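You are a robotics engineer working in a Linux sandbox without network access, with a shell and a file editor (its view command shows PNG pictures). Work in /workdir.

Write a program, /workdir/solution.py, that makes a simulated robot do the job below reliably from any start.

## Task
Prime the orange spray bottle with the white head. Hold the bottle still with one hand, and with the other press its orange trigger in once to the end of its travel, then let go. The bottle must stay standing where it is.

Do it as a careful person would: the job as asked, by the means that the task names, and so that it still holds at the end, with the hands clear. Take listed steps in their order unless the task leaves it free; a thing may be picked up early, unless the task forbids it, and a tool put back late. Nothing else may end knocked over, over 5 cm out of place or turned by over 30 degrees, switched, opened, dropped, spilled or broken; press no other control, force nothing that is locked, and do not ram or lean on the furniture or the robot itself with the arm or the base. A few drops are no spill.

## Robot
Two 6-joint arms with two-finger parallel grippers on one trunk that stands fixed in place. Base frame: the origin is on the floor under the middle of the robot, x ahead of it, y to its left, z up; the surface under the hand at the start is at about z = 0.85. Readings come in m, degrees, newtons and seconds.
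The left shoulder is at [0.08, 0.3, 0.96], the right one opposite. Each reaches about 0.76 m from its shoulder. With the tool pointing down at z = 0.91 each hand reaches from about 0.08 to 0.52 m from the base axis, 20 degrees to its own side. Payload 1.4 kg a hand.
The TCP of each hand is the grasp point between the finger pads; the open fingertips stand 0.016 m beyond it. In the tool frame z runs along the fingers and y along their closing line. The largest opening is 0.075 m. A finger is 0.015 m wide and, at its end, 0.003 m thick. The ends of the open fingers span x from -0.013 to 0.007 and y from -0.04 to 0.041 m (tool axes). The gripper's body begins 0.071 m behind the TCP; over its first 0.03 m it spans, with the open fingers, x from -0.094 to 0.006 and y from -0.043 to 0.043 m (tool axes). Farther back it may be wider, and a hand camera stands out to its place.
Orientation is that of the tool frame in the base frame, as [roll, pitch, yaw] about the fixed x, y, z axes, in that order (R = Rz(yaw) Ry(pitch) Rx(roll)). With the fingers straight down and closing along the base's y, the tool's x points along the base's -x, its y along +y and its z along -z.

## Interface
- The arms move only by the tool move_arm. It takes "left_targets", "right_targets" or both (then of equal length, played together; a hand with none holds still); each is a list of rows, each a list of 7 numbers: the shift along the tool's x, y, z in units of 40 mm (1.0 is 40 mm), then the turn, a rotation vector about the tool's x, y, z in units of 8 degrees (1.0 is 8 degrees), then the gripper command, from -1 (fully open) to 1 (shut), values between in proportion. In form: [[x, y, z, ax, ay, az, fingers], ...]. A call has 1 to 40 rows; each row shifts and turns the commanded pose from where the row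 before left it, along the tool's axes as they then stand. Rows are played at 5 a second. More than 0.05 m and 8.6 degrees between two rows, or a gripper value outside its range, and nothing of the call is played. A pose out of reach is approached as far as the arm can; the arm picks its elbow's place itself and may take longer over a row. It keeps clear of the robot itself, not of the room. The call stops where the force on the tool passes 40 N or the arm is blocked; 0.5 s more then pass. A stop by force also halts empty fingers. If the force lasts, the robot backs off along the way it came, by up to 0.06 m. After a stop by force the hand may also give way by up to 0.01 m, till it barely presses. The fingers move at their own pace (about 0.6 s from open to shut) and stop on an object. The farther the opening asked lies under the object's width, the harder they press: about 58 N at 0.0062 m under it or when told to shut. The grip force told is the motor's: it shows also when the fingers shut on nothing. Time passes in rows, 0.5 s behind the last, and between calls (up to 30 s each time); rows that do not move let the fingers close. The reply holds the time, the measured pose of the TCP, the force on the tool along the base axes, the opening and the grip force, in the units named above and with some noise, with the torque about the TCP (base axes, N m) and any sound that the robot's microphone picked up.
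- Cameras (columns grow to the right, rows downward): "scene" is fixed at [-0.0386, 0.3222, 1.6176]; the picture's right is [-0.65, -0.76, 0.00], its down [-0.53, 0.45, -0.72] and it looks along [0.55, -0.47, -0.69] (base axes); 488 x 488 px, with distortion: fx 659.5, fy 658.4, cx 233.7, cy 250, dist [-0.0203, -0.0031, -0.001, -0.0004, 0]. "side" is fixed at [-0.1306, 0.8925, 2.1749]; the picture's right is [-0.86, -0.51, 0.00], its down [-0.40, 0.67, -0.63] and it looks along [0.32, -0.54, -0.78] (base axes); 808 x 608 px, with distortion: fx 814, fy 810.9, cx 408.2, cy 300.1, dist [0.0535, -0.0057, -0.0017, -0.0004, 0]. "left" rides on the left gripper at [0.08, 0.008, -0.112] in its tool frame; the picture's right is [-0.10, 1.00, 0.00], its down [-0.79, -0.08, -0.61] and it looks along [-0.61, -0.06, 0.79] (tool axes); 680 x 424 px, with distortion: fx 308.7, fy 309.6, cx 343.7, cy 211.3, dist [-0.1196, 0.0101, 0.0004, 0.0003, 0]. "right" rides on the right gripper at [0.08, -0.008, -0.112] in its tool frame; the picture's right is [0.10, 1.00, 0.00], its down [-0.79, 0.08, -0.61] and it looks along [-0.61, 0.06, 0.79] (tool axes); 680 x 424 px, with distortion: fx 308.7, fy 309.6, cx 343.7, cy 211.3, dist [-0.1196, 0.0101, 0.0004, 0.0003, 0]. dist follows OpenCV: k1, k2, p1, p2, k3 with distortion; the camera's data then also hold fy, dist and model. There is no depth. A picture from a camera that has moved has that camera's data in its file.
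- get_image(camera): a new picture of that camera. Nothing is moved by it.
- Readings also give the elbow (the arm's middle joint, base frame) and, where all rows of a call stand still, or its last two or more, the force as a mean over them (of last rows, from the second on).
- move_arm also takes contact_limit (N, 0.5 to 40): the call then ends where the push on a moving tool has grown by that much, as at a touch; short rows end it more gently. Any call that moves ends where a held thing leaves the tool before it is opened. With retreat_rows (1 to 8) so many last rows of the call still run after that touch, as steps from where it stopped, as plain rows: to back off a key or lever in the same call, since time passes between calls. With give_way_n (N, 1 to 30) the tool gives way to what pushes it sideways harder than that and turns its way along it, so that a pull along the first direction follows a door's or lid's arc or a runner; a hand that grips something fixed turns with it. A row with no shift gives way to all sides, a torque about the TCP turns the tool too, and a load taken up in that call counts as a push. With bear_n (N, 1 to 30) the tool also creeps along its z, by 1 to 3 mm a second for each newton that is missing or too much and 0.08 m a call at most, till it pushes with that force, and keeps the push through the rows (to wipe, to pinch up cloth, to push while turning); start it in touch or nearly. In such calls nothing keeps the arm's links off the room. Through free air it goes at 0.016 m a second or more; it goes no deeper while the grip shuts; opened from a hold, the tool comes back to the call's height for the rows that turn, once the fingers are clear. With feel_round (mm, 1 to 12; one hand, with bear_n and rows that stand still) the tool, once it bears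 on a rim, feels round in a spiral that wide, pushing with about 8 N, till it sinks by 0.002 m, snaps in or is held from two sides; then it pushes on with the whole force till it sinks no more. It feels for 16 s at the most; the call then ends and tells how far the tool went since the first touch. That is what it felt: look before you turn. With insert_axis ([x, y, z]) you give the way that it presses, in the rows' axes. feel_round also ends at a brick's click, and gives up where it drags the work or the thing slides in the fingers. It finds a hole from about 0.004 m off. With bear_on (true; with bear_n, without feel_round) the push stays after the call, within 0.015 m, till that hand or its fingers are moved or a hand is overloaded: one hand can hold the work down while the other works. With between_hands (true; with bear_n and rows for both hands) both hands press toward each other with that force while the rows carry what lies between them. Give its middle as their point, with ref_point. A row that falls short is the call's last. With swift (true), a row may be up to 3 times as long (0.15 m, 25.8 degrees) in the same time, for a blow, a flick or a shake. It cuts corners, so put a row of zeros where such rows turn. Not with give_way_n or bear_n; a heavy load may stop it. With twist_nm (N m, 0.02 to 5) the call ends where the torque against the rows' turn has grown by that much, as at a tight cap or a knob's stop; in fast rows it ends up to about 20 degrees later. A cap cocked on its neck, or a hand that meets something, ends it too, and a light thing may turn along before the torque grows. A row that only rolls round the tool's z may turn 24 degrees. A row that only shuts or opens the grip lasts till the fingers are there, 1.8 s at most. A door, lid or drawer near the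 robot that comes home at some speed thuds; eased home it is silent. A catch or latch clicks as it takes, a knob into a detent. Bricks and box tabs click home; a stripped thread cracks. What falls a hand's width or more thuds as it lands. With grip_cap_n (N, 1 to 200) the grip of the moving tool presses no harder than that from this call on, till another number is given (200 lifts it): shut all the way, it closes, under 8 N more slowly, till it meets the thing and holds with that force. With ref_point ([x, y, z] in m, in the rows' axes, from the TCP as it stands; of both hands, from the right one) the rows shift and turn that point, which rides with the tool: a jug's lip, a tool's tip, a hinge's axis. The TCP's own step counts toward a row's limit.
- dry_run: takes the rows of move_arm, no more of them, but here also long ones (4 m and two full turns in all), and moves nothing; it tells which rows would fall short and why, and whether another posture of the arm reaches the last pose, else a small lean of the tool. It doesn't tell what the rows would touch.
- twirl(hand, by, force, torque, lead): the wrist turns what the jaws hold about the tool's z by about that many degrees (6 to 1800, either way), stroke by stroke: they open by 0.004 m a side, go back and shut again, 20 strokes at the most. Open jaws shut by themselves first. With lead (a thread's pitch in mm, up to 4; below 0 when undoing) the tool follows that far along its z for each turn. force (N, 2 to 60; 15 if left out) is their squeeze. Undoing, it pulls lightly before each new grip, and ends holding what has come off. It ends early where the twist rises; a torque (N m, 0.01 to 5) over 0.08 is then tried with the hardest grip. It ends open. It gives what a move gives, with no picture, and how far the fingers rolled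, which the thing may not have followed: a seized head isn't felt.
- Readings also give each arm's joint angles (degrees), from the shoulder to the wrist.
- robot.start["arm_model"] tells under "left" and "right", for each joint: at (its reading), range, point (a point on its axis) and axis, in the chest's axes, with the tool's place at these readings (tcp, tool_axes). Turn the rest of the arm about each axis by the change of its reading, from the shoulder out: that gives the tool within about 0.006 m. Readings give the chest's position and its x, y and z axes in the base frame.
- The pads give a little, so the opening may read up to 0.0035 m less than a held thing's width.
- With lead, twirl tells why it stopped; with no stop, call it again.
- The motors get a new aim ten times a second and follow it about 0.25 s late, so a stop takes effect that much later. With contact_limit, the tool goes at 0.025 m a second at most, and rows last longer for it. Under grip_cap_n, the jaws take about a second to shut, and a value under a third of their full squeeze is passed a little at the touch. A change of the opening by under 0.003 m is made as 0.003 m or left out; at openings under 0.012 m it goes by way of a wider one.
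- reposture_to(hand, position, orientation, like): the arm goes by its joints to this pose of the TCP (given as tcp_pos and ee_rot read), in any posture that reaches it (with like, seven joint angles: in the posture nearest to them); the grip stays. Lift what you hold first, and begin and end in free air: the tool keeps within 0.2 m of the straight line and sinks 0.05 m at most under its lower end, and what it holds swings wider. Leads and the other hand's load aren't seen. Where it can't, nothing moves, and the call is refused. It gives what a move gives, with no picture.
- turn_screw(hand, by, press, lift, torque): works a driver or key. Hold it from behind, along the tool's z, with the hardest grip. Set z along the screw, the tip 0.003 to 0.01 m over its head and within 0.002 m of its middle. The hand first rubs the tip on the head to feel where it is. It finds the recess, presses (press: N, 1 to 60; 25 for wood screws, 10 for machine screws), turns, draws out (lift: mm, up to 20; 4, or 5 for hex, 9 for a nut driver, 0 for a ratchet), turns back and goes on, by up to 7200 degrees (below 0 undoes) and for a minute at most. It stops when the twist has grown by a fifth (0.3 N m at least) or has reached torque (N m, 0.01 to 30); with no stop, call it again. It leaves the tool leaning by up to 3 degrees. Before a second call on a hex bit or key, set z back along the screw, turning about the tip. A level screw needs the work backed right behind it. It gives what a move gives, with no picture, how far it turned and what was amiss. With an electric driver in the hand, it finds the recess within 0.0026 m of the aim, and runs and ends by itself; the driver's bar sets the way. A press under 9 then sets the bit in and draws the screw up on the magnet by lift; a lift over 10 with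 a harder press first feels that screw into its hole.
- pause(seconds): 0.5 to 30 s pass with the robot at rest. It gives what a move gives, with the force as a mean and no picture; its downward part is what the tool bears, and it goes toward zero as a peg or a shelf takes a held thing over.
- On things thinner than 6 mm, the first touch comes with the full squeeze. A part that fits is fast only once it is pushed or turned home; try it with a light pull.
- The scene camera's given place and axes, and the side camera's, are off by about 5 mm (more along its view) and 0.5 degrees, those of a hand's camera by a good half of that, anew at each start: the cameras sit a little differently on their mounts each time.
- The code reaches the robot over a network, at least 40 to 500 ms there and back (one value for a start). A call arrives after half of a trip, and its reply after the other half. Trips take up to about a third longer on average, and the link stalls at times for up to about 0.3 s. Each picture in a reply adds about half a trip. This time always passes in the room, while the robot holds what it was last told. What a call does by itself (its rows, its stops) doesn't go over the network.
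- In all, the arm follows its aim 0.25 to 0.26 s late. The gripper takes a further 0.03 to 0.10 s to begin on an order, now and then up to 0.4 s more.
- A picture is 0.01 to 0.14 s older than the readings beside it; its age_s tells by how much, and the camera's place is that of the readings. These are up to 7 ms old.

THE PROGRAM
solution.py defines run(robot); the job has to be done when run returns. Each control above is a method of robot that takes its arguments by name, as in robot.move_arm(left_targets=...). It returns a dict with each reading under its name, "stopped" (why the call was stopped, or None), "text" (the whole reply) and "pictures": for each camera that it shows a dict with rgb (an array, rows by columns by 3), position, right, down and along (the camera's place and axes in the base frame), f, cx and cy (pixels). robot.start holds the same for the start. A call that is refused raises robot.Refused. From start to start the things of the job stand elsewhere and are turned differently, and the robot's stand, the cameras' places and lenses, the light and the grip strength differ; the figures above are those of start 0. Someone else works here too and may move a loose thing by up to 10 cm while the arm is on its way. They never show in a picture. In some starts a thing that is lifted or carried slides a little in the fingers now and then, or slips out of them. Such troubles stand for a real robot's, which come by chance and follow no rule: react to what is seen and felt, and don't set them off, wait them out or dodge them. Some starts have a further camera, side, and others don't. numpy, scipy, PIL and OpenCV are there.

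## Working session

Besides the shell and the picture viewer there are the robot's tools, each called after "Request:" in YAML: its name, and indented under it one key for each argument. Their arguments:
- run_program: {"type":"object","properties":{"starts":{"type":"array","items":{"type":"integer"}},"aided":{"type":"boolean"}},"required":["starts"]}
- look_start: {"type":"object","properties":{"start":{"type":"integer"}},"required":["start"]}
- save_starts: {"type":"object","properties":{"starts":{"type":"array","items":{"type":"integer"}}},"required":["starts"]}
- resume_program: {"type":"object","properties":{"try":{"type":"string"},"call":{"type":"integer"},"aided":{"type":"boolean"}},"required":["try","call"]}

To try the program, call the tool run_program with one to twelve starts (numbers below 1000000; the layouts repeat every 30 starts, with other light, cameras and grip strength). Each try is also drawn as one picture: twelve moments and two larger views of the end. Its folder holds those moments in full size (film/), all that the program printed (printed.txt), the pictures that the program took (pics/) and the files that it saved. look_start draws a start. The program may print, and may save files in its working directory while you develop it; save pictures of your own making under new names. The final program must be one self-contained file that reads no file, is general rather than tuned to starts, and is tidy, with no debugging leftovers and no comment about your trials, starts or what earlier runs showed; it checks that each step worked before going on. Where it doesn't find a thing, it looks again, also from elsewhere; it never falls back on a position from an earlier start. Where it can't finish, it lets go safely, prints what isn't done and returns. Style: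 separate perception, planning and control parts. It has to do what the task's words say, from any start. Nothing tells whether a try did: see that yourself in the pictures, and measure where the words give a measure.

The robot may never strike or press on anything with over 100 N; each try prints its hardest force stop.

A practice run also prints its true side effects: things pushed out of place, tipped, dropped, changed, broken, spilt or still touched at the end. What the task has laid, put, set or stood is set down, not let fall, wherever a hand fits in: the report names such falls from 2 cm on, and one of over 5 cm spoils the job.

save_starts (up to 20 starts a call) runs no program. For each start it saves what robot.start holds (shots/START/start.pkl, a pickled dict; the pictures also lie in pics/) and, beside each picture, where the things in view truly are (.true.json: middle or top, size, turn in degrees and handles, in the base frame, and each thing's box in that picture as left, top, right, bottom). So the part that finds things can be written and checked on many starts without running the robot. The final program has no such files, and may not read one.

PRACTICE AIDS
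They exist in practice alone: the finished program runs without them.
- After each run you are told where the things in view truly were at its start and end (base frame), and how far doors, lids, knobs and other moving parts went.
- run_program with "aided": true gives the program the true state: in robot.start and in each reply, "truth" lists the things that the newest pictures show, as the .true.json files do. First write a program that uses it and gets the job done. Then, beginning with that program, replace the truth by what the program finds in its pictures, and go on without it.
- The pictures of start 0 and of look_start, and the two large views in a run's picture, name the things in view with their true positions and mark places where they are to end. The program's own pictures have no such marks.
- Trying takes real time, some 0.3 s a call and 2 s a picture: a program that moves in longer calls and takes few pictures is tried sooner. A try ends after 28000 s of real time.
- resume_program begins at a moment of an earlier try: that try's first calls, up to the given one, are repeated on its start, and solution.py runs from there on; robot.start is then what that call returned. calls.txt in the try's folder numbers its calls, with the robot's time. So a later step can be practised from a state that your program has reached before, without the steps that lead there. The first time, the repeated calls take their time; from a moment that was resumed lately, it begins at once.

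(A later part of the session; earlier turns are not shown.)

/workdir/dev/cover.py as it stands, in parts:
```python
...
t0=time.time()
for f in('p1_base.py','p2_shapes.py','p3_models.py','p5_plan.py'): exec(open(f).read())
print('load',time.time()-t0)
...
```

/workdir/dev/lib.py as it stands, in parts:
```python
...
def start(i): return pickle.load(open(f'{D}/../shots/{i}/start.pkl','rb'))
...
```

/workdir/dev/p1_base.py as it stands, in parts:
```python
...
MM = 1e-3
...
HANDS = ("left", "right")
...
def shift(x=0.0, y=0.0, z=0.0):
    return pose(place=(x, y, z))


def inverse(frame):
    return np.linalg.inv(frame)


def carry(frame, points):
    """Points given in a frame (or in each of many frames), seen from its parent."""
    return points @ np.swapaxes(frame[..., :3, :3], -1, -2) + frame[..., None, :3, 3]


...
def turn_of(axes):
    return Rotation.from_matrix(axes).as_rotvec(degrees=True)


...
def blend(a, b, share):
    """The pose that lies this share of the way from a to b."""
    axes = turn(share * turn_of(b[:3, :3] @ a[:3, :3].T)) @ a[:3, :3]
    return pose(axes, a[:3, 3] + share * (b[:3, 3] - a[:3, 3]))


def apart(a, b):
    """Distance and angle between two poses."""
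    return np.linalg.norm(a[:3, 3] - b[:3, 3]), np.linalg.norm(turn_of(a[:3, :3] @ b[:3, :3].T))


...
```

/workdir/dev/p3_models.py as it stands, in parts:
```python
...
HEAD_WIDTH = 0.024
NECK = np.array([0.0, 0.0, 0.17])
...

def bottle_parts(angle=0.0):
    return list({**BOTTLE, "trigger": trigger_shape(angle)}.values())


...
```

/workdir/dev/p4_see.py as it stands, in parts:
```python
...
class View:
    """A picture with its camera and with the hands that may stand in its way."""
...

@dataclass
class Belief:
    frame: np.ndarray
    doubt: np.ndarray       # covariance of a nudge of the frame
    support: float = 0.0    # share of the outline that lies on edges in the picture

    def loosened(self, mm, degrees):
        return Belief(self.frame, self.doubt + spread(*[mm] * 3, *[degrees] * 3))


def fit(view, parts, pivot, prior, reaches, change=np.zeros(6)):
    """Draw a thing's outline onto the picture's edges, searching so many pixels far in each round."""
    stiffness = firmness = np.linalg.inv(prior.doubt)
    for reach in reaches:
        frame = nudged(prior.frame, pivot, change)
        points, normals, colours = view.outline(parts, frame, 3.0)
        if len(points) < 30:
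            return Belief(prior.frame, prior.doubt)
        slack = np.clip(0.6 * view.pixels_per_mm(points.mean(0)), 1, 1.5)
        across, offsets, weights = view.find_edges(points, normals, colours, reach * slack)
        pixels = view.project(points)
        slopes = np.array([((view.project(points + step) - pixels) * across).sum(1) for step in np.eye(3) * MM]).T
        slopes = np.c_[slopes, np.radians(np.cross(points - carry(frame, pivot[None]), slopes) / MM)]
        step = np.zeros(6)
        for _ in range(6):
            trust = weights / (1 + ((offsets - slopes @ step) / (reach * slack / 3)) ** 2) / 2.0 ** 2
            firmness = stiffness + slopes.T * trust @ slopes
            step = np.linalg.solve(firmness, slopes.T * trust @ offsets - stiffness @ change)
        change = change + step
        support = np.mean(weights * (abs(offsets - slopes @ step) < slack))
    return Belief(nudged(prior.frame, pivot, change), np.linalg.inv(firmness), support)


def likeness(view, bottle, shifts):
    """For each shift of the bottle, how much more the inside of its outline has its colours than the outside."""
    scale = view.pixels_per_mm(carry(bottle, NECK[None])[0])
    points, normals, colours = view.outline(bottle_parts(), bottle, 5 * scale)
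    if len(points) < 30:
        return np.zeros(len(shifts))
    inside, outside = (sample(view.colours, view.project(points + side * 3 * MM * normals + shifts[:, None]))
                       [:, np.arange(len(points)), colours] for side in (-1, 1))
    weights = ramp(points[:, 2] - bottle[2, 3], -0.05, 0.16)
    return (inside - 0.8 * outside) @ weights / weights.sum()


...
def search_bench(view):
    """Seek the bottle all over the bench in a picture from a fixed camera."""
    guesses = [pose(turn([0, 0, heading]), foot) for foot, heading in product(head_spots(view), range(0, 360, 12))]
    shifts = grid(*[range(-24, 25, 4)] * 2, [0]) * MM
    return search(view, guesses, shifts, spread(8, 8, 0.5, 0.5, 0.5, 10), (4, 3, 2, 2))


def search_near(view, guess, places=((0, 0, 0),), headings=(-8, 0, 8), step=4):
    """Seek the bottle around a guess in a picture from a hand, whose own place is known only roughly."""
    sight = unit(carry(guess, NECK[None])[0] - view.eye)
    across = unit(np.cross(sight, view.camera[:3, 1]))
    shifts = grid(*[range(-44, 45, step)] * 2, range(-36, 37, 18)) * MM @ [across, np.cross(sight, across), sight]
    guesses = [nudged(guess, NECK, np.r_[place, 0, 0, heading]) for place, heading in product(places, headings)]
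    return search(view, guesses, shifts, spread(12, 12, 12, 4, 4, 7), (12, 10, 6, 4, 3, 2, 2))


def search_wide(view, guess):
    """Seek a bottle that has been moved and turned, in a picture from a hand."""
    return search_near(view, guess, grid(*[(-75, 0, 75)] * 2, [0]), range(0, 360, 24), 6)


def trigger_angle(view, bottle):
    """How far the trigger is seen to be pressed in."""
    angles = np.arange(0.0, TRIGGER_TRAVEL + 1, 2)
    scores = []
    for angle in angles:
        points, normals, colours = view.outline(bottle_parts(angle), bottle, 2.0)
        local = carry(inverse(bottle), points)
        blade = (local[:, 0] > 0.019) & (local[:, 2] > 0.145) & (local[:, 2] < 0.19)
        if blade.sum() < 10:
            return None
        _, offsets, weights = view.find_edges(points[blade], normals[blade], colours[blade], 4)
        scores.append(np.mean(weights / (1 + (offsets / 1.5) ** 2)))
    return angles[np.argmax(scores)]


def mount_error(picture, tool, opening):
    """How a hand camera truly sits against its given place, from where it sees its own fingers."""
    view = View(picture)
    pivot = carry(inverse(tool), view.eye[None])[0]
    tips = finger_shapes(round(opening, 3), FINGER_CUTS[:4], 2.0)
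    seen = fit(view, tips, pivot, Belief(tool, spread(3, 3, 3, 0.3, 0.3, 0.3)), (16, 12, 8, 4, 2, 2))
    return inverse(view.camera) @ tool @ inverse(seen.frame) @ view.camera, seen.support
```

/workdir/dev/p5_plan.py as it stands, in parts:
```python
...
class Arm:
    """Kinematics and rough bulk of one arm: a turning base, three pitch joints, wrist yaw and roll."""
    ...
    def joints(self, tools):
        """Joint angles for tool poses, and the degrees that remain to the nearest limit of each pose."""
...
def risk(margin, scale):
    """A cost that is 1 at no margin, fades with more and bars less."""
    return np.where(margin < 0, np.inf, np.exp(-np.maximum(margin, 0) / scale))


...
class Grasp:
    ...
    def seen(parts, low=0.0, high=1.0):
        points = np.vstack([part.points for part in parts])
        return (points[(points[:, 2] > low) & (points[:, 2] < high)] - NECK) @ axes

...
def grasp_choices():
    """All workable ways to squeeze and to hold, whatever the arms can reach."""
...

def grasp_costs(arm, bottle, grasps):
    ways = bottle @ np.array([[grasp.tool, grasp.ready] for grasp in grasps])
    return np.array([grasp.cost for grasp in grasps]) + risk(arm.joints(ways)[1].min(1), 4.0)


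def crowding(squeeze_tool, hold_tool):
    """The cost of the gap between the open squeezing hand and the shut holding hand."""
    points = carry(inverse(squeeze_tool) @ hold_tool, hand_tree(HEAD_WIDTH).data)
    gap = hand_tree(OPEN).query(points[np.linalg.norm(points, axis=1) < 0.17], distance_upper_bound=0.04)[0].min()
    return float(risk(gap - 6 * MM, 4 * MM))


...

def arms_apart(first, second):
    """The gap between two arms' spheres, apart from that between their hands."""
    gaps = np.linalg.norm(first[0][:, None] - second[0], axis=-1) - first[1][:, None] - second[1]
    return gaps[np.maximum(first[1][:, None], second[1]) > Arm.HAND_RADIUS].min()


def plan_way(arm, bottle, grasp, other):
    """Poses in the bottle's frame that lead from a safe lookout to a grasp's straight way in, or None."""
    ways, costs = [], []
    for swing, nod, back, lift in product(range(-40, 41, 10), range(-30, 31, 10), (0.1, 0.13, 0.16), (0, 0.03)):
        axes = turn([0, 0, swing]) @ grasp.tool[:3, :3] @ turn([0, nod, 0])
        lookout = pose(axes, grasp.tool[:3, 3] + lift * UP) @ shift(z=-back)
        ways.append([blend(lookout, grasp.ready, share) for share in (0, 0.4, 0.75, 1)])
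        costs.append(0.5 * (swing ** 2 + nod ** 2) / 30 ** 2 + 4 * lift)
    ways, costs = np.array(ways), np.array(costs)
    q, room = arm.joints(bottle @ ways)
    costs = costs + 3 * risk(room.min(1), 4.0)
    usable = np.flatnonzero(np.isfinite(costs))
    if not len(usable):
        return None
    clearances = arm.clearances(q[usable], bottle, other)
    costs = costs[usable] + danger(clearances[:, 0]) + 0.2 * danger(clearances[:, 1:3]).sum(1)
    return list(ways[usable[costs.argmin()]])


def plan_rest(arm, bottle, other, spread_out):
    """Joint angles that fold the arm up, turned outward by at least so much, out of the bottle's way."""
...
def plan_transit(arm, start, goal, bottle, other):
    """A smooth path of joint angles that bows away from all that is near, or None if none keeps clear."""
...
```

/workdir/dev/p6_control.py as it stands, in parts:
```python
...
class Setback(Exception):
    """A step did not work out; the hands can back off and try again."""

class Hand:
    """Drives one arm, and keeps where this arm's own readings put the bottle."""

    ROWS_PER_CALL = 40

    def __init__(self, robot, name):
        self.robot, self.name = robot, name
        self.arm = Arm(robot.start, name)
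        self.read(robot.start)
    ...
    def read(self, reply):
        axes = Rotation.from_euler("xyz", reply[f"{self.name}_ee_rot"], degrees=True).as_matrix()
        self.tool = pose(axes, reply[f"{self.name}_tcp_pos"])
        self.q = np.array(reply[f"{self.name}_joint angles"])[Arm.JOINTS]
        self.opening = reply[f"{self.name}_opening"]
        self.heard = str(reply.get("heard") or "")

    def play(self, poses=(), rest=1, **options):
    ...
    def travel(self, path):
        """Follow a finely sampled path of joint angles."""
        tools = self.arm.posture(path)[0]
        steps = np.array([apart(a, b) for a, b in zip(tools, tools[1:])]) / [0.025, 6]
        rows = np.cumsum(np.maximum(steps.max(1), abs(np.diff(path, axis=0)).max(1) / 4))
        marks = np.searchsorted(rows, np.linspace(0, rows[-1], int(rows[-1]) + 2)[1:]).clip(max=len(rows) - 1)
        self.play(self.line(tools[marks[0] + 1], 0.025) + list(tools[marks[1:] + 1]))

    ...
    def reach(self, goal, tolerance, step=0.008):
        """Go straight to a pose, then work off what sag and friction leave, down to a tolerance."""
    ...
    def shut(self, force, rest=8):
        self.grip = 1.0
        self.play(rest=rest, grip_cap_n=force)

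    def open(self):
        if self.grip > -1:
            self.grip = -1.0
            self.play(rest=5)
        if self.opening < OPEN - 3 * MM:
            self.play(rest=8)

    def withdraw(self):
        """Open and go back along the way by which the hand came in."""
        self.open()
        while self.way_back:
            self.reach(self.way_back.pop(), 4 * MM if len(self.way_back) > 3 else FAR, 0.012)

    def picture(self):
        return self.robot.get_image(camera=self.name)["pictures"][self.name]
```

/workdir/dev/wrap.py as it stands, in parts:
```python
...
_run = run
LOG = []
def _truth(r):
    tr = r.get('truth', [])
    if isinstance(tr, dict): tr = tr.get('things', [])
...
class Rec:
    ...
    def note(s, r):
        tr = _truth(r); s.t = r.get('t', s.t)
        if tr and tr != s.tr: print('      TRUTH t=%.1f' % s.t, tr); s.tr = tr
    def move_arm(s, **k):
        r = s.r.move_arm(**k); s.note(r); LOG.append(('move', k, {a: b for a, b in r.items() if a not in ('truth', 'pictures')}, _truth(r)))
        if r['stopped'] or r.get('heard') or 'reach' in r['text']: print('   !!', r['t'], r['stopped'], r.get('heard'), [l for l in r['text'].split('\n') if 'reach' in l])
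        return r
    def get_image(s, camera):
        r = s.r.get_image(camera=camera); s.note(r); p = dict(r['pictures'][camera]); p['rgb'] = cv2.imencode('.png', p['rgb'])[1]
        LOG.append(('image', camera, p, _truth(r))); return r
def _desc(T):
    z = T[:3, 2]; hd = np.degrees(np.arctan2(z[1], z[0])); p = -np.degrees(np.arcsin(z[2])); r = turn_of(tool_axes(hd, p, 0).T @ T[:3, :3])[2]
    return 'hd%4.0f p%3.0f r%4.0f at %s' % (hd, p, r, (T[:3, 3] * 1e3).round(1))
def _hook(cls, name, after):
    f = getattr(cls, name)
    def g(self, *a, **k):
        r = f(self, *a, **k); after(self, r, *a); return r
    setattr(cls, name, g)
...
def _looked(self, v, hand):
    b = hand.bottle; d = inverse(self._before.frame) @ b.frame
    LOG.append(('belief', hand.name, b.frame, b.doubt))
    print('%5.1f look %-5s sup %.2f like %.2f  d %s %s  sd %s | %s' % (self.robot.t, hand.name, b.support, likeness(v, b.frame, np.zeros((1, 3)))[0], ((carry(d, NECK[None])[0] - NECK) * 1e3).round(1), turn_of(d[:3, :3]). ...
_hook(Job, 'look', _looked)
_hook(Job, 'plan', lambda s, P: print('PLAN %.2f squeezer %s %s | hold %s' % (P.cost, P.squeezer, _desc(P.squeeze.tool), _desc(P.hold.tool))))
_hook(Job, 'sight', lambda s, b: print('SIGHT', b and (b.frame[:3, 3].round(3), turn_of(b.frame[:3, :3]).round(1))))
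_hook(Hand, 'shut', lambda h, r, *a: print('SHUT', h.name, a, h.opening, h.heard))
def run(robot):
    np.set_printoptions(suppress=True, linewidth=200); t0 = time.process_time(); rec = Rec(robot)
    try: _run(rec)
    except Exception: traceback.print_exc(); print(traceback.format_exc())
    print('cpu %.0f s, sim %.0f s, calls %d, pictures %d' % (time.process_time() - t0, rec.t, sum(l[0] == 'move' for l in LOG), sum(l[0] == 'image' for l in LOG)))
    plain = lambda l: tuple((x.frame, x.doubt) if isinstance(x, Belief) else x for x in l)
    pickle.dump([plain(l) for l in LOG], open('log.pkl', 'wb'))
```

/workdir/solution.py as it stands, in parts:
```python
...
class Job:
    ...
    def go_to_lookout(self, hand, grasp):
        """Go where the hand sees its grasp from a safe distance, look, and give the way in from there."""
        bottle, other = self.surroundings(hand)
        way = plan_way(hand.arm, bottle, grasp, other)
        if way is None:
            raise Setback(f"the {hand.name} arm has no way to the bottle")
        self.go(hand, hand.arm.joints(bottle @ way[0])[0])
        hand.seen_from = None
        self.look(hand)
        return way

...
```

```bash
cd /workdir/dev
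python - <<'E'
s=open('p5_plan.py').read()
old=s[s.index("@dataclass\nclass Plan"):s.index("def arms_apart")]
new='''@dataclass
class Plan:
    squeezer: str
    holder: str
    squeeze: Grasp
    hold: Grasp

    def cost(self, arms, bottles, failed):
        parts = ((self.squeezer, self.squeeze), (self.holder, self.hold))
        alone = sum(grasp_costs(arms[name], bottles[name], [grasp], failed)[0] for name, grasp in parts)
        return alone + crowding(self.squeeze.tool, self.hold.tool)

    def arms_keep_apart(self, arms, bottles):
        spheres = [arms[name].spheres(arms[name].joints(bottles[self.squeezer] @ grasp.tool)[0])
                   for name, grasp in ((self.squeezer, self.squeeze), (self.holder, self.hold))]
        (first, first_radii), (second, second_radii) = spheres
        gaps = np.linalg.norm(first[:, None] - second, axis=-1) - first_radii[:, None] - second_radii
        return gaps[np.maximum(first_radii[:, None], second_radii) > Arm.HAND_RADIUS].min() > 0.03


def plan_grasps(arms, bottles, failed=()):
    """The safest pairing of a squeeze by one arm and a hold by the other, or None."""
    squeezes, holds = grasp_choices()
    costs = np.array([grasp_costs(arms[a], bottles[a], squeezes, failed)[:, None]
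                      + grasp_costs(arms[b], bottles[b], holds, failed) for a, b in (HANDS, HANDS[::-1])])
    best, bound = None, np.inf
    for index in np.argsort(costs, axis=None)[:4000]:
        side, i, j = np.unravel_index(index, costs.shape)
        if costs[side, i, j] >= bound - 0.005:
            break
        plan = Plan(HANDS[side], HANDS[1 - side], squeezes[i], holds[j])
        cost = costs[side, i, j] + crowding(plan.squeeze.tool, plan.hold.tool)
        if cost < bound and plan.arms_keep_apart(arms, bottles):
            best, bound = plan, cost
    return best


'''
s=s.replace(old,new)
s=s.replace(s[s.index("def arms_apart"):s.index("def plan_way")],"")
s=s.replace('''def grasp_costs(arm, bottle, grasps):
    ways = bottle @ np.array([[grasp.tool, grasp.ready] for grasp in grasps])
    return np.array([grasp.cost for grasp in grasps]) + risk(arm.joints(ways)[1].min(1), 4.0)
''','''def grasp_costs(arm, bottle, grasps, failed):
    """Each grasp's own cost, plus that of the arm's reach and of its likeness to grasps that failed."""
    ways = np.array([[grasp.tool, grasp.ready] for grasp in grasps])
    costs = np.array([grasp.cost for grasp in grasps]) + risk(arm.joints(bottle @ ways)[1].min(1), 4.0)
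    for grasp in failed:
        costs += 0.3 * risk(np.linalg.norm(turn_of(ways[:, 0, :3, :3] @ grasp.tool[:3, :3].T), axis=1), 12)
    return costs
''')
open('p5_plan.py','w').write(s)
E
cat > p7_job.py <<'E'
# --------------------------------------------------------------------------------- job

class Impossible(Exception):
    """Trying again would not help."""


class Job:
    ATTEMPTS = 6
    HOLD_FORCE, SQUEEZE_FORCES = 30, (30, 45)

    def __init__(self, robot):
        self.robot = robot
        self.hands = {name: Hand(robot, name) for name in HANDS}
        self.arms = {name: hand.arm for name, hand in self.hands.items()}
        self.fixed_cameras = [name for name in robot.start["pictures"] if name not in HANDS]
        self.squeezer, self.holder = self.hands.values()
        self.failed_grasps = []
        self.pressed = False
        for hand in self.hands.values():
            hand.mount_error = mount_error(robot.start["pictures"][hand.name], hand.tool, hand.opening)

    def other(self, hand):
        return self.holder if hand is self.squeezer else self.squeezer

    # Looking

    def view(self, hand):
        picture, other = self.picture(hand.name), self.other(hand)
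        if hand.mount_error is None:
            hand.mount_error = mount_error(picture, hand.tool, hand.opening)
        if hand.mount_error is None:
            raise Setback(f"the {hand.name} camera does not make out its own fingers")
        hands = [(hand.tool, hand.opening, 2 * MM)]
        if hand.seen_from is not None and other.seen_from is not None:
            hands.append((hand.bottle.frame @ inverse(other.bottle.frame) @ other.tool, other.opening, 5 * MM))
        return View(picture, hand.mount_error, hands)

    def picture(self, camera):
        return self.robot.get_image(camera=camera)["pictures"][camera]

    def look(self, hand):
        """Bring the hand's own idea of the bottle up to date; a setback if the bottle isn't where it was."""
        view = self.view(hand)
        if hand.seen_from is None:
            belief = search_near(view, hand.bottle.frame)
        else:
            distance, angle = apart(hand.tool, hand.seen_from)
            belief = track(view, hand.bottle.loosened(1.5 + 0.07 * distance / MM + 0.1 * angle, 0.5 + 0.02 * distance / MM))
        if belief is None:
            raise Lost(f"the {hand.name} hand does not see the bottle where it was")
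        hand.bottle, hand.seen_from = belief, hand.tool
        return view

    def sight(self):
        """The bottle as the fixed cameras, or else the hands, show it now; None if none does."""
        found = [search_bench(View(self.picture(camera))) for camera in self.fixed_cameras]
        found = sorted(filter(None, found), key=lambda belief: -belief.support)
        if found:
            distance, angle = apart(found[0].frame, found[-1].frame)
            agree = distance < 0.05 and angle < 20
            return Belief(blend(found[0].frame, found[-1].frame, 0.5 if agree else 0), found[0].doubt)
        for hand in self.hands.values():
            belief = hand.bottle and search_wide(self.view(hand), hand.bottle.frame)
            if belief:
                return belief
        return None

    def find_bottle(self):
        """Seek the bottle afresh, taking the arms out of the view if need be."""
        for hand in self.hands.values():
            hand.seen_from = None
        belief = self.sight()
        for spread_out in (10, 35):
            if belief is None:
                for hand in self.hands.values():
                    self.rest(hand, spread_out)
                belief = self.sight()
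        if belief is None:
            raise Impossible("the bottle is nowhere to be seen")
        for hand in self.hands.values():
            hand.bottle = belief

    # Moving through free air

    def surroundings(self, hand):
        """The bottle and the other arm's spheres, as this arm's readings would put them."""
        other = self.other(hand)
        centres, radii = other.arm.spheres(other.q)
        if hand.bottle is None:
            return None, (centres, radii)
        return hand.bottle.frame, (centres + neck_of(hand.bottle.frame) - neck_of(other.bottle.frame), radii)

    def go(self, hand, goal):
        if abs(goal - hand.q).max() < 3:
            return
        path = plan_transit(hand.arm, hand.q, goal, *self.surroundings(hand))
        if path is None:
            raise Setback(f"the {hand.name} arm finds no free path")
        hand.travel(path)

    def rest(self, hand, spread_out=10):
        self.go(hand, plan_rest(hand.arm, *self.surroundings(hand), spread_out))

    def go_to_lookout(self, hand, grasp):
        """Go where the hand sees its grasp from a safe distance, look, and give the way in from there."""
        bottle, other = self.surroundings(hand)
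        way = plan_way(hand.arm, bottle, grasp, other)
        if way is None:
            raise Setback(f"the {hand.name} arm has no way to the bottle", grasp)
        self.go(hand, hand.arm.joints(bottle @ way[0])[0])
        hand.seen_from = None
        self.look(hand)
        return way

    def choose_plan(self, earlier=None):
        """The best plan as things are known now; an earlier one stays unless it has become much worse."""
        state = self.arms, {name: hand.bottle.frame for name, hand in self.hands.items()}, self.failed_grasps
        plan = plan_grasps(*state)
        if plan is None:
            raise Impossible("the bottle stands where the two hands cannot both get at it")
        return earlier if earlier and earlier.cost(*state) < plan.cost(*state) + 0.2 else plan

    def take_posts(self):
        """Bring both hands to the lookouts of a plan that still holds after what they see there."""
        plan = self.choose_plan()
        for _ in range(3):
            self.squeezer, self.holder = self.hands[plan.squeezer], self.hands[plan.holder]
            self.rest(self.holder)
            squeeze_way = self.go_to_lookout(self.squeezer, plan.squeeze)
            hold_way = self.go_to_lookout(self.holder, plan.hold)
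            self.look(self.squeezer)
            earlier, plan = plan, self.choose_plan(plan)
            if plan is earlier:
                return plan, squeeze_way, hold_way
        raise Setback("no plan holds up at a closer look")

    # Working at the bottle

    def close_in(self, hand, way, last_stations):
        """Go along a way and through some last poses in the bottle's frame, looking and correcting at each."""
        tolerances = [8 * MM, 5 * MM, 3 * MM] + [1.6 * MM] * len(last_stations)
        for station, tolerance in zip(way[1:] + last_stations, tolerances):
            hand.way_back.append(hand.tool)
            for _ in range(4):
                hand.reach(hand.bottle.frame @ station, tolerance)
                self.look(hand)
                miss = apart(hand.tool, hand.bottle.frame @ station)[0]
                if miss < 1.5 * tolerance:
                    break
            if miss > tolerance + 3 * MM:
                raise Setback(f"the {hand.name} hand does not get to its place at the bottle")

    def hold(self, grasp, way):
        hand = self.holder
        self.close_in(hand, way, [grasp.tool])
        hand.shut(self.HOLD_FORCE)
        self.check_hold()

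    def check_hold(self):
        if not -5 * MM < self.holder.opening - HEAD_WIDTH < 3 * MM:
            raise Setback(f"the {self.holder.name} hand has not got the bottle's head between its fingers")

    def squeeze(self, grasp, way):
        hand = self.squeezer
        hand.bottle = hand.bottle.loosened(3, 2)
        self.look(hand)
        self.close_in(hand, way, [grasp.tool @ shift(z=-back) for back in (0.028, 0.012, 0)])
        self.holder.read(hand.reply)
        self.check_hold()
        for force in self.SQUEEZE_FORCES:
            hand.shut(force)
            if hand.heard("click"):
                self.pressed = True
                return
        raise Setback("the trigger did not go in to the end of its travel")

    def attempt(self):
        self.find_bottle()
        plan, squeeze_way, hold_way = self.take_posts()
        for step, grasp, way in ((self.hold, plan.hold, hold_way), (self.squeeze, plan.squeeze, squeeze_way)):
            try:
                step(grasp, way)
            except Setback as setback:
                if not isinstance(setback, Lost):
                    self.failed_grasps.append(grasp)
                raise

    def let_go(self):
        """The trigger first, so that the bottle is held for as long as fingers are around its neck."""
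        self.squeezer.withdraw()
        self.holder.withdraw()

    def prime(self):
        for _ in range(self.ATTEMPTS):
            try:
                self.attempt()
                break
            except Setback as setback:
                print(f"Backing off: {setback}.")
                self.let_go()
        else:
            raise Impossible("every attempt has failed")
        self.let_go()
        self.look(self.squeezer)
        for hand in (self.squeezer, self.holder):
            self.rest(hand)


def run(robot):
    Job(robot).prime()
E
python - <<'E'
s=open('/workdir/dev/p6_control.py').read()
s=s.replace('''class Hand:''','''class Lost(Setback):
    """The bottle is not where it was."""


class Hand:''')
s=s.replace('''        self.heard = str(reply.get("heard") or "")
''','''        self.reply = reply

    def heard(self, sound):
        return sound in str(self.reply.get("heard"))
''')
s=s[:s.index("\n    def picture(self):")]
open('/workdir/dev/p6_control.py','w').write(s)
s=open('/workdir/dev/p4_see.py').read()
s=s.replace('''    return inverse(view.camera) @ tool @ inverse(seen.frame) @ view.camera, seen.support''','''    return inverse(view.camera) @ tool @ inverse(seen.frame) @ view.camera if seen.support > 0.55 else None''')
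s=s.replace('''def trigger_angle(''','''def track(view, prior):
    """Follow the bottle from where it was last seen; None if it has gone from there."""
    belief = fit(view, bottle_parts(), NECK, prior, (10, 6, 4, 2, 2))
    if belief.support > 0.65:
        return belief
    belief = search_near(view, prior.frame)
    return belief if belief and np.linalg.norm(neck_of(belief.frame) - neck_of(prior.frame)) < 0.02 else None


def trigger_angle(''')
s=s.replace("carry(bottle, NECK[None])[0]","neck_of(bottle)").replace("carry(guess, NECK[None])[0]","neck_of(guess)")
open('/workdir/dev/p4_see.py','w').write(s)
s=open('/workdir/dev/p3_models.py').read()
s=s.replace('''def bottle_parts(''','''def neck_of(bottle):
    return carry(bottle, NECK[None])[0]


def bottle_parts(''')
open('/workdir/dev/p3_models.py','w').write(s)
s=open('/workdir/dev/wrap.py').read()
s=s.replace("LOG = []","""LOG = []
_DET = open('detail.txt', 'w'); _SUM = dict(sup=1, moves=[], looks=0)
def det(*a): print(*a, file=_DET, flush=True)""")
s=s.replace("if tr and tr != s.tr: print('      TRUTH t=%.1f' % s.t, tr); s.tr = tr","""if tr and tr != s.tr:
            det('      TRUTH t=%.1f' % s.t, tr)
            if s.tr and (np.hypot(*(np.array(tr[0]) - s.tr[0])[:2]) > .0045 or tr[2] > 2): print('MOVED t=%.0f' % s.t, s.tr, '->', tr)
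            s.tr = tr""")
s=s.replace("if r['stopped'] or r.get('heard') or 'reach' in r['text']: print(","if r['stopped'] or r.get('heard') not in (None, 'click', ['click']) or 'reach' in r['text']: print(")
s=s.replace("    print('%5.1f look","    _SUM['sup'] = min(_SUM['sup'], b.support)\n    det('%5.1f look")
s=s.replace("_hook(Job, 'plan', lambda s, P: print('PLAN %.2f squeezer %s %s | hold %s' % (P.cost, P.squeezer, _desc(P.squeeze.tool), _desc(P.hold.tool))))",
"_hook(Job, 'choose_plan', lambda s, P, e=None: (det if P is e or not _SUM.setdefault('p', []).append(1) and len(_SUM['p']) == 1 else print)('PLAN %.2f squeezer %s %s | hold %s' % (P.cost(s.arms, {n: h.bottle.frame for n, h in s.hands.items()}, ()), P.squeezer, _desc(P.squeeze.tool), _desc(P.hold.tool))))")
s=s.replace("lambda s, b: print('SIGHT'","lambda s, b: (det if b else print)('SIGHT'")
s=s.replace("_hook(Hand, 'shut', lambda h, r, *a: print('SHUT', h.name, a, h.opening, h.heard))","""_hook(Hand, 'shut', lambda h, r, *a: print('SHUT', h.name, a[0], h.opening, h.reply.get('heard') or '', end='; ') or det('SHUT', h.name, a, h.opening, h.reply[h.name + '_finger_force']))
_hook(Job, 'squeeze', lambda s, r, *a: s.view(s.squeezer))""")
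s=s.replace("print('cpu %.0f s, sim %.0f s, calls %d, pictures %d' % (time.process_time() - t0, rec.t, sum(l[0] == 'move' for l in LOG), sum(l[0] == 'image' for l in LOG)))","print('cpu %.0f, min support %.2f' % (time.process_time() - t0, _SUM['sup']))")
open('/workdir/dev/wrap.py','w').write(s)
s=open('/workdir/dev/p7_job.py').read()
s=s.replace('has no way to the bottle", grasp)','has no way to the bottle")')
open('/workdir/dev/p7_job.py','w').write(s)
E
./build.sh; cd /tmp && python -c "
import sys; sys.path.insert(0,'/workdir'); import solution"
```

```text
(no output)
```

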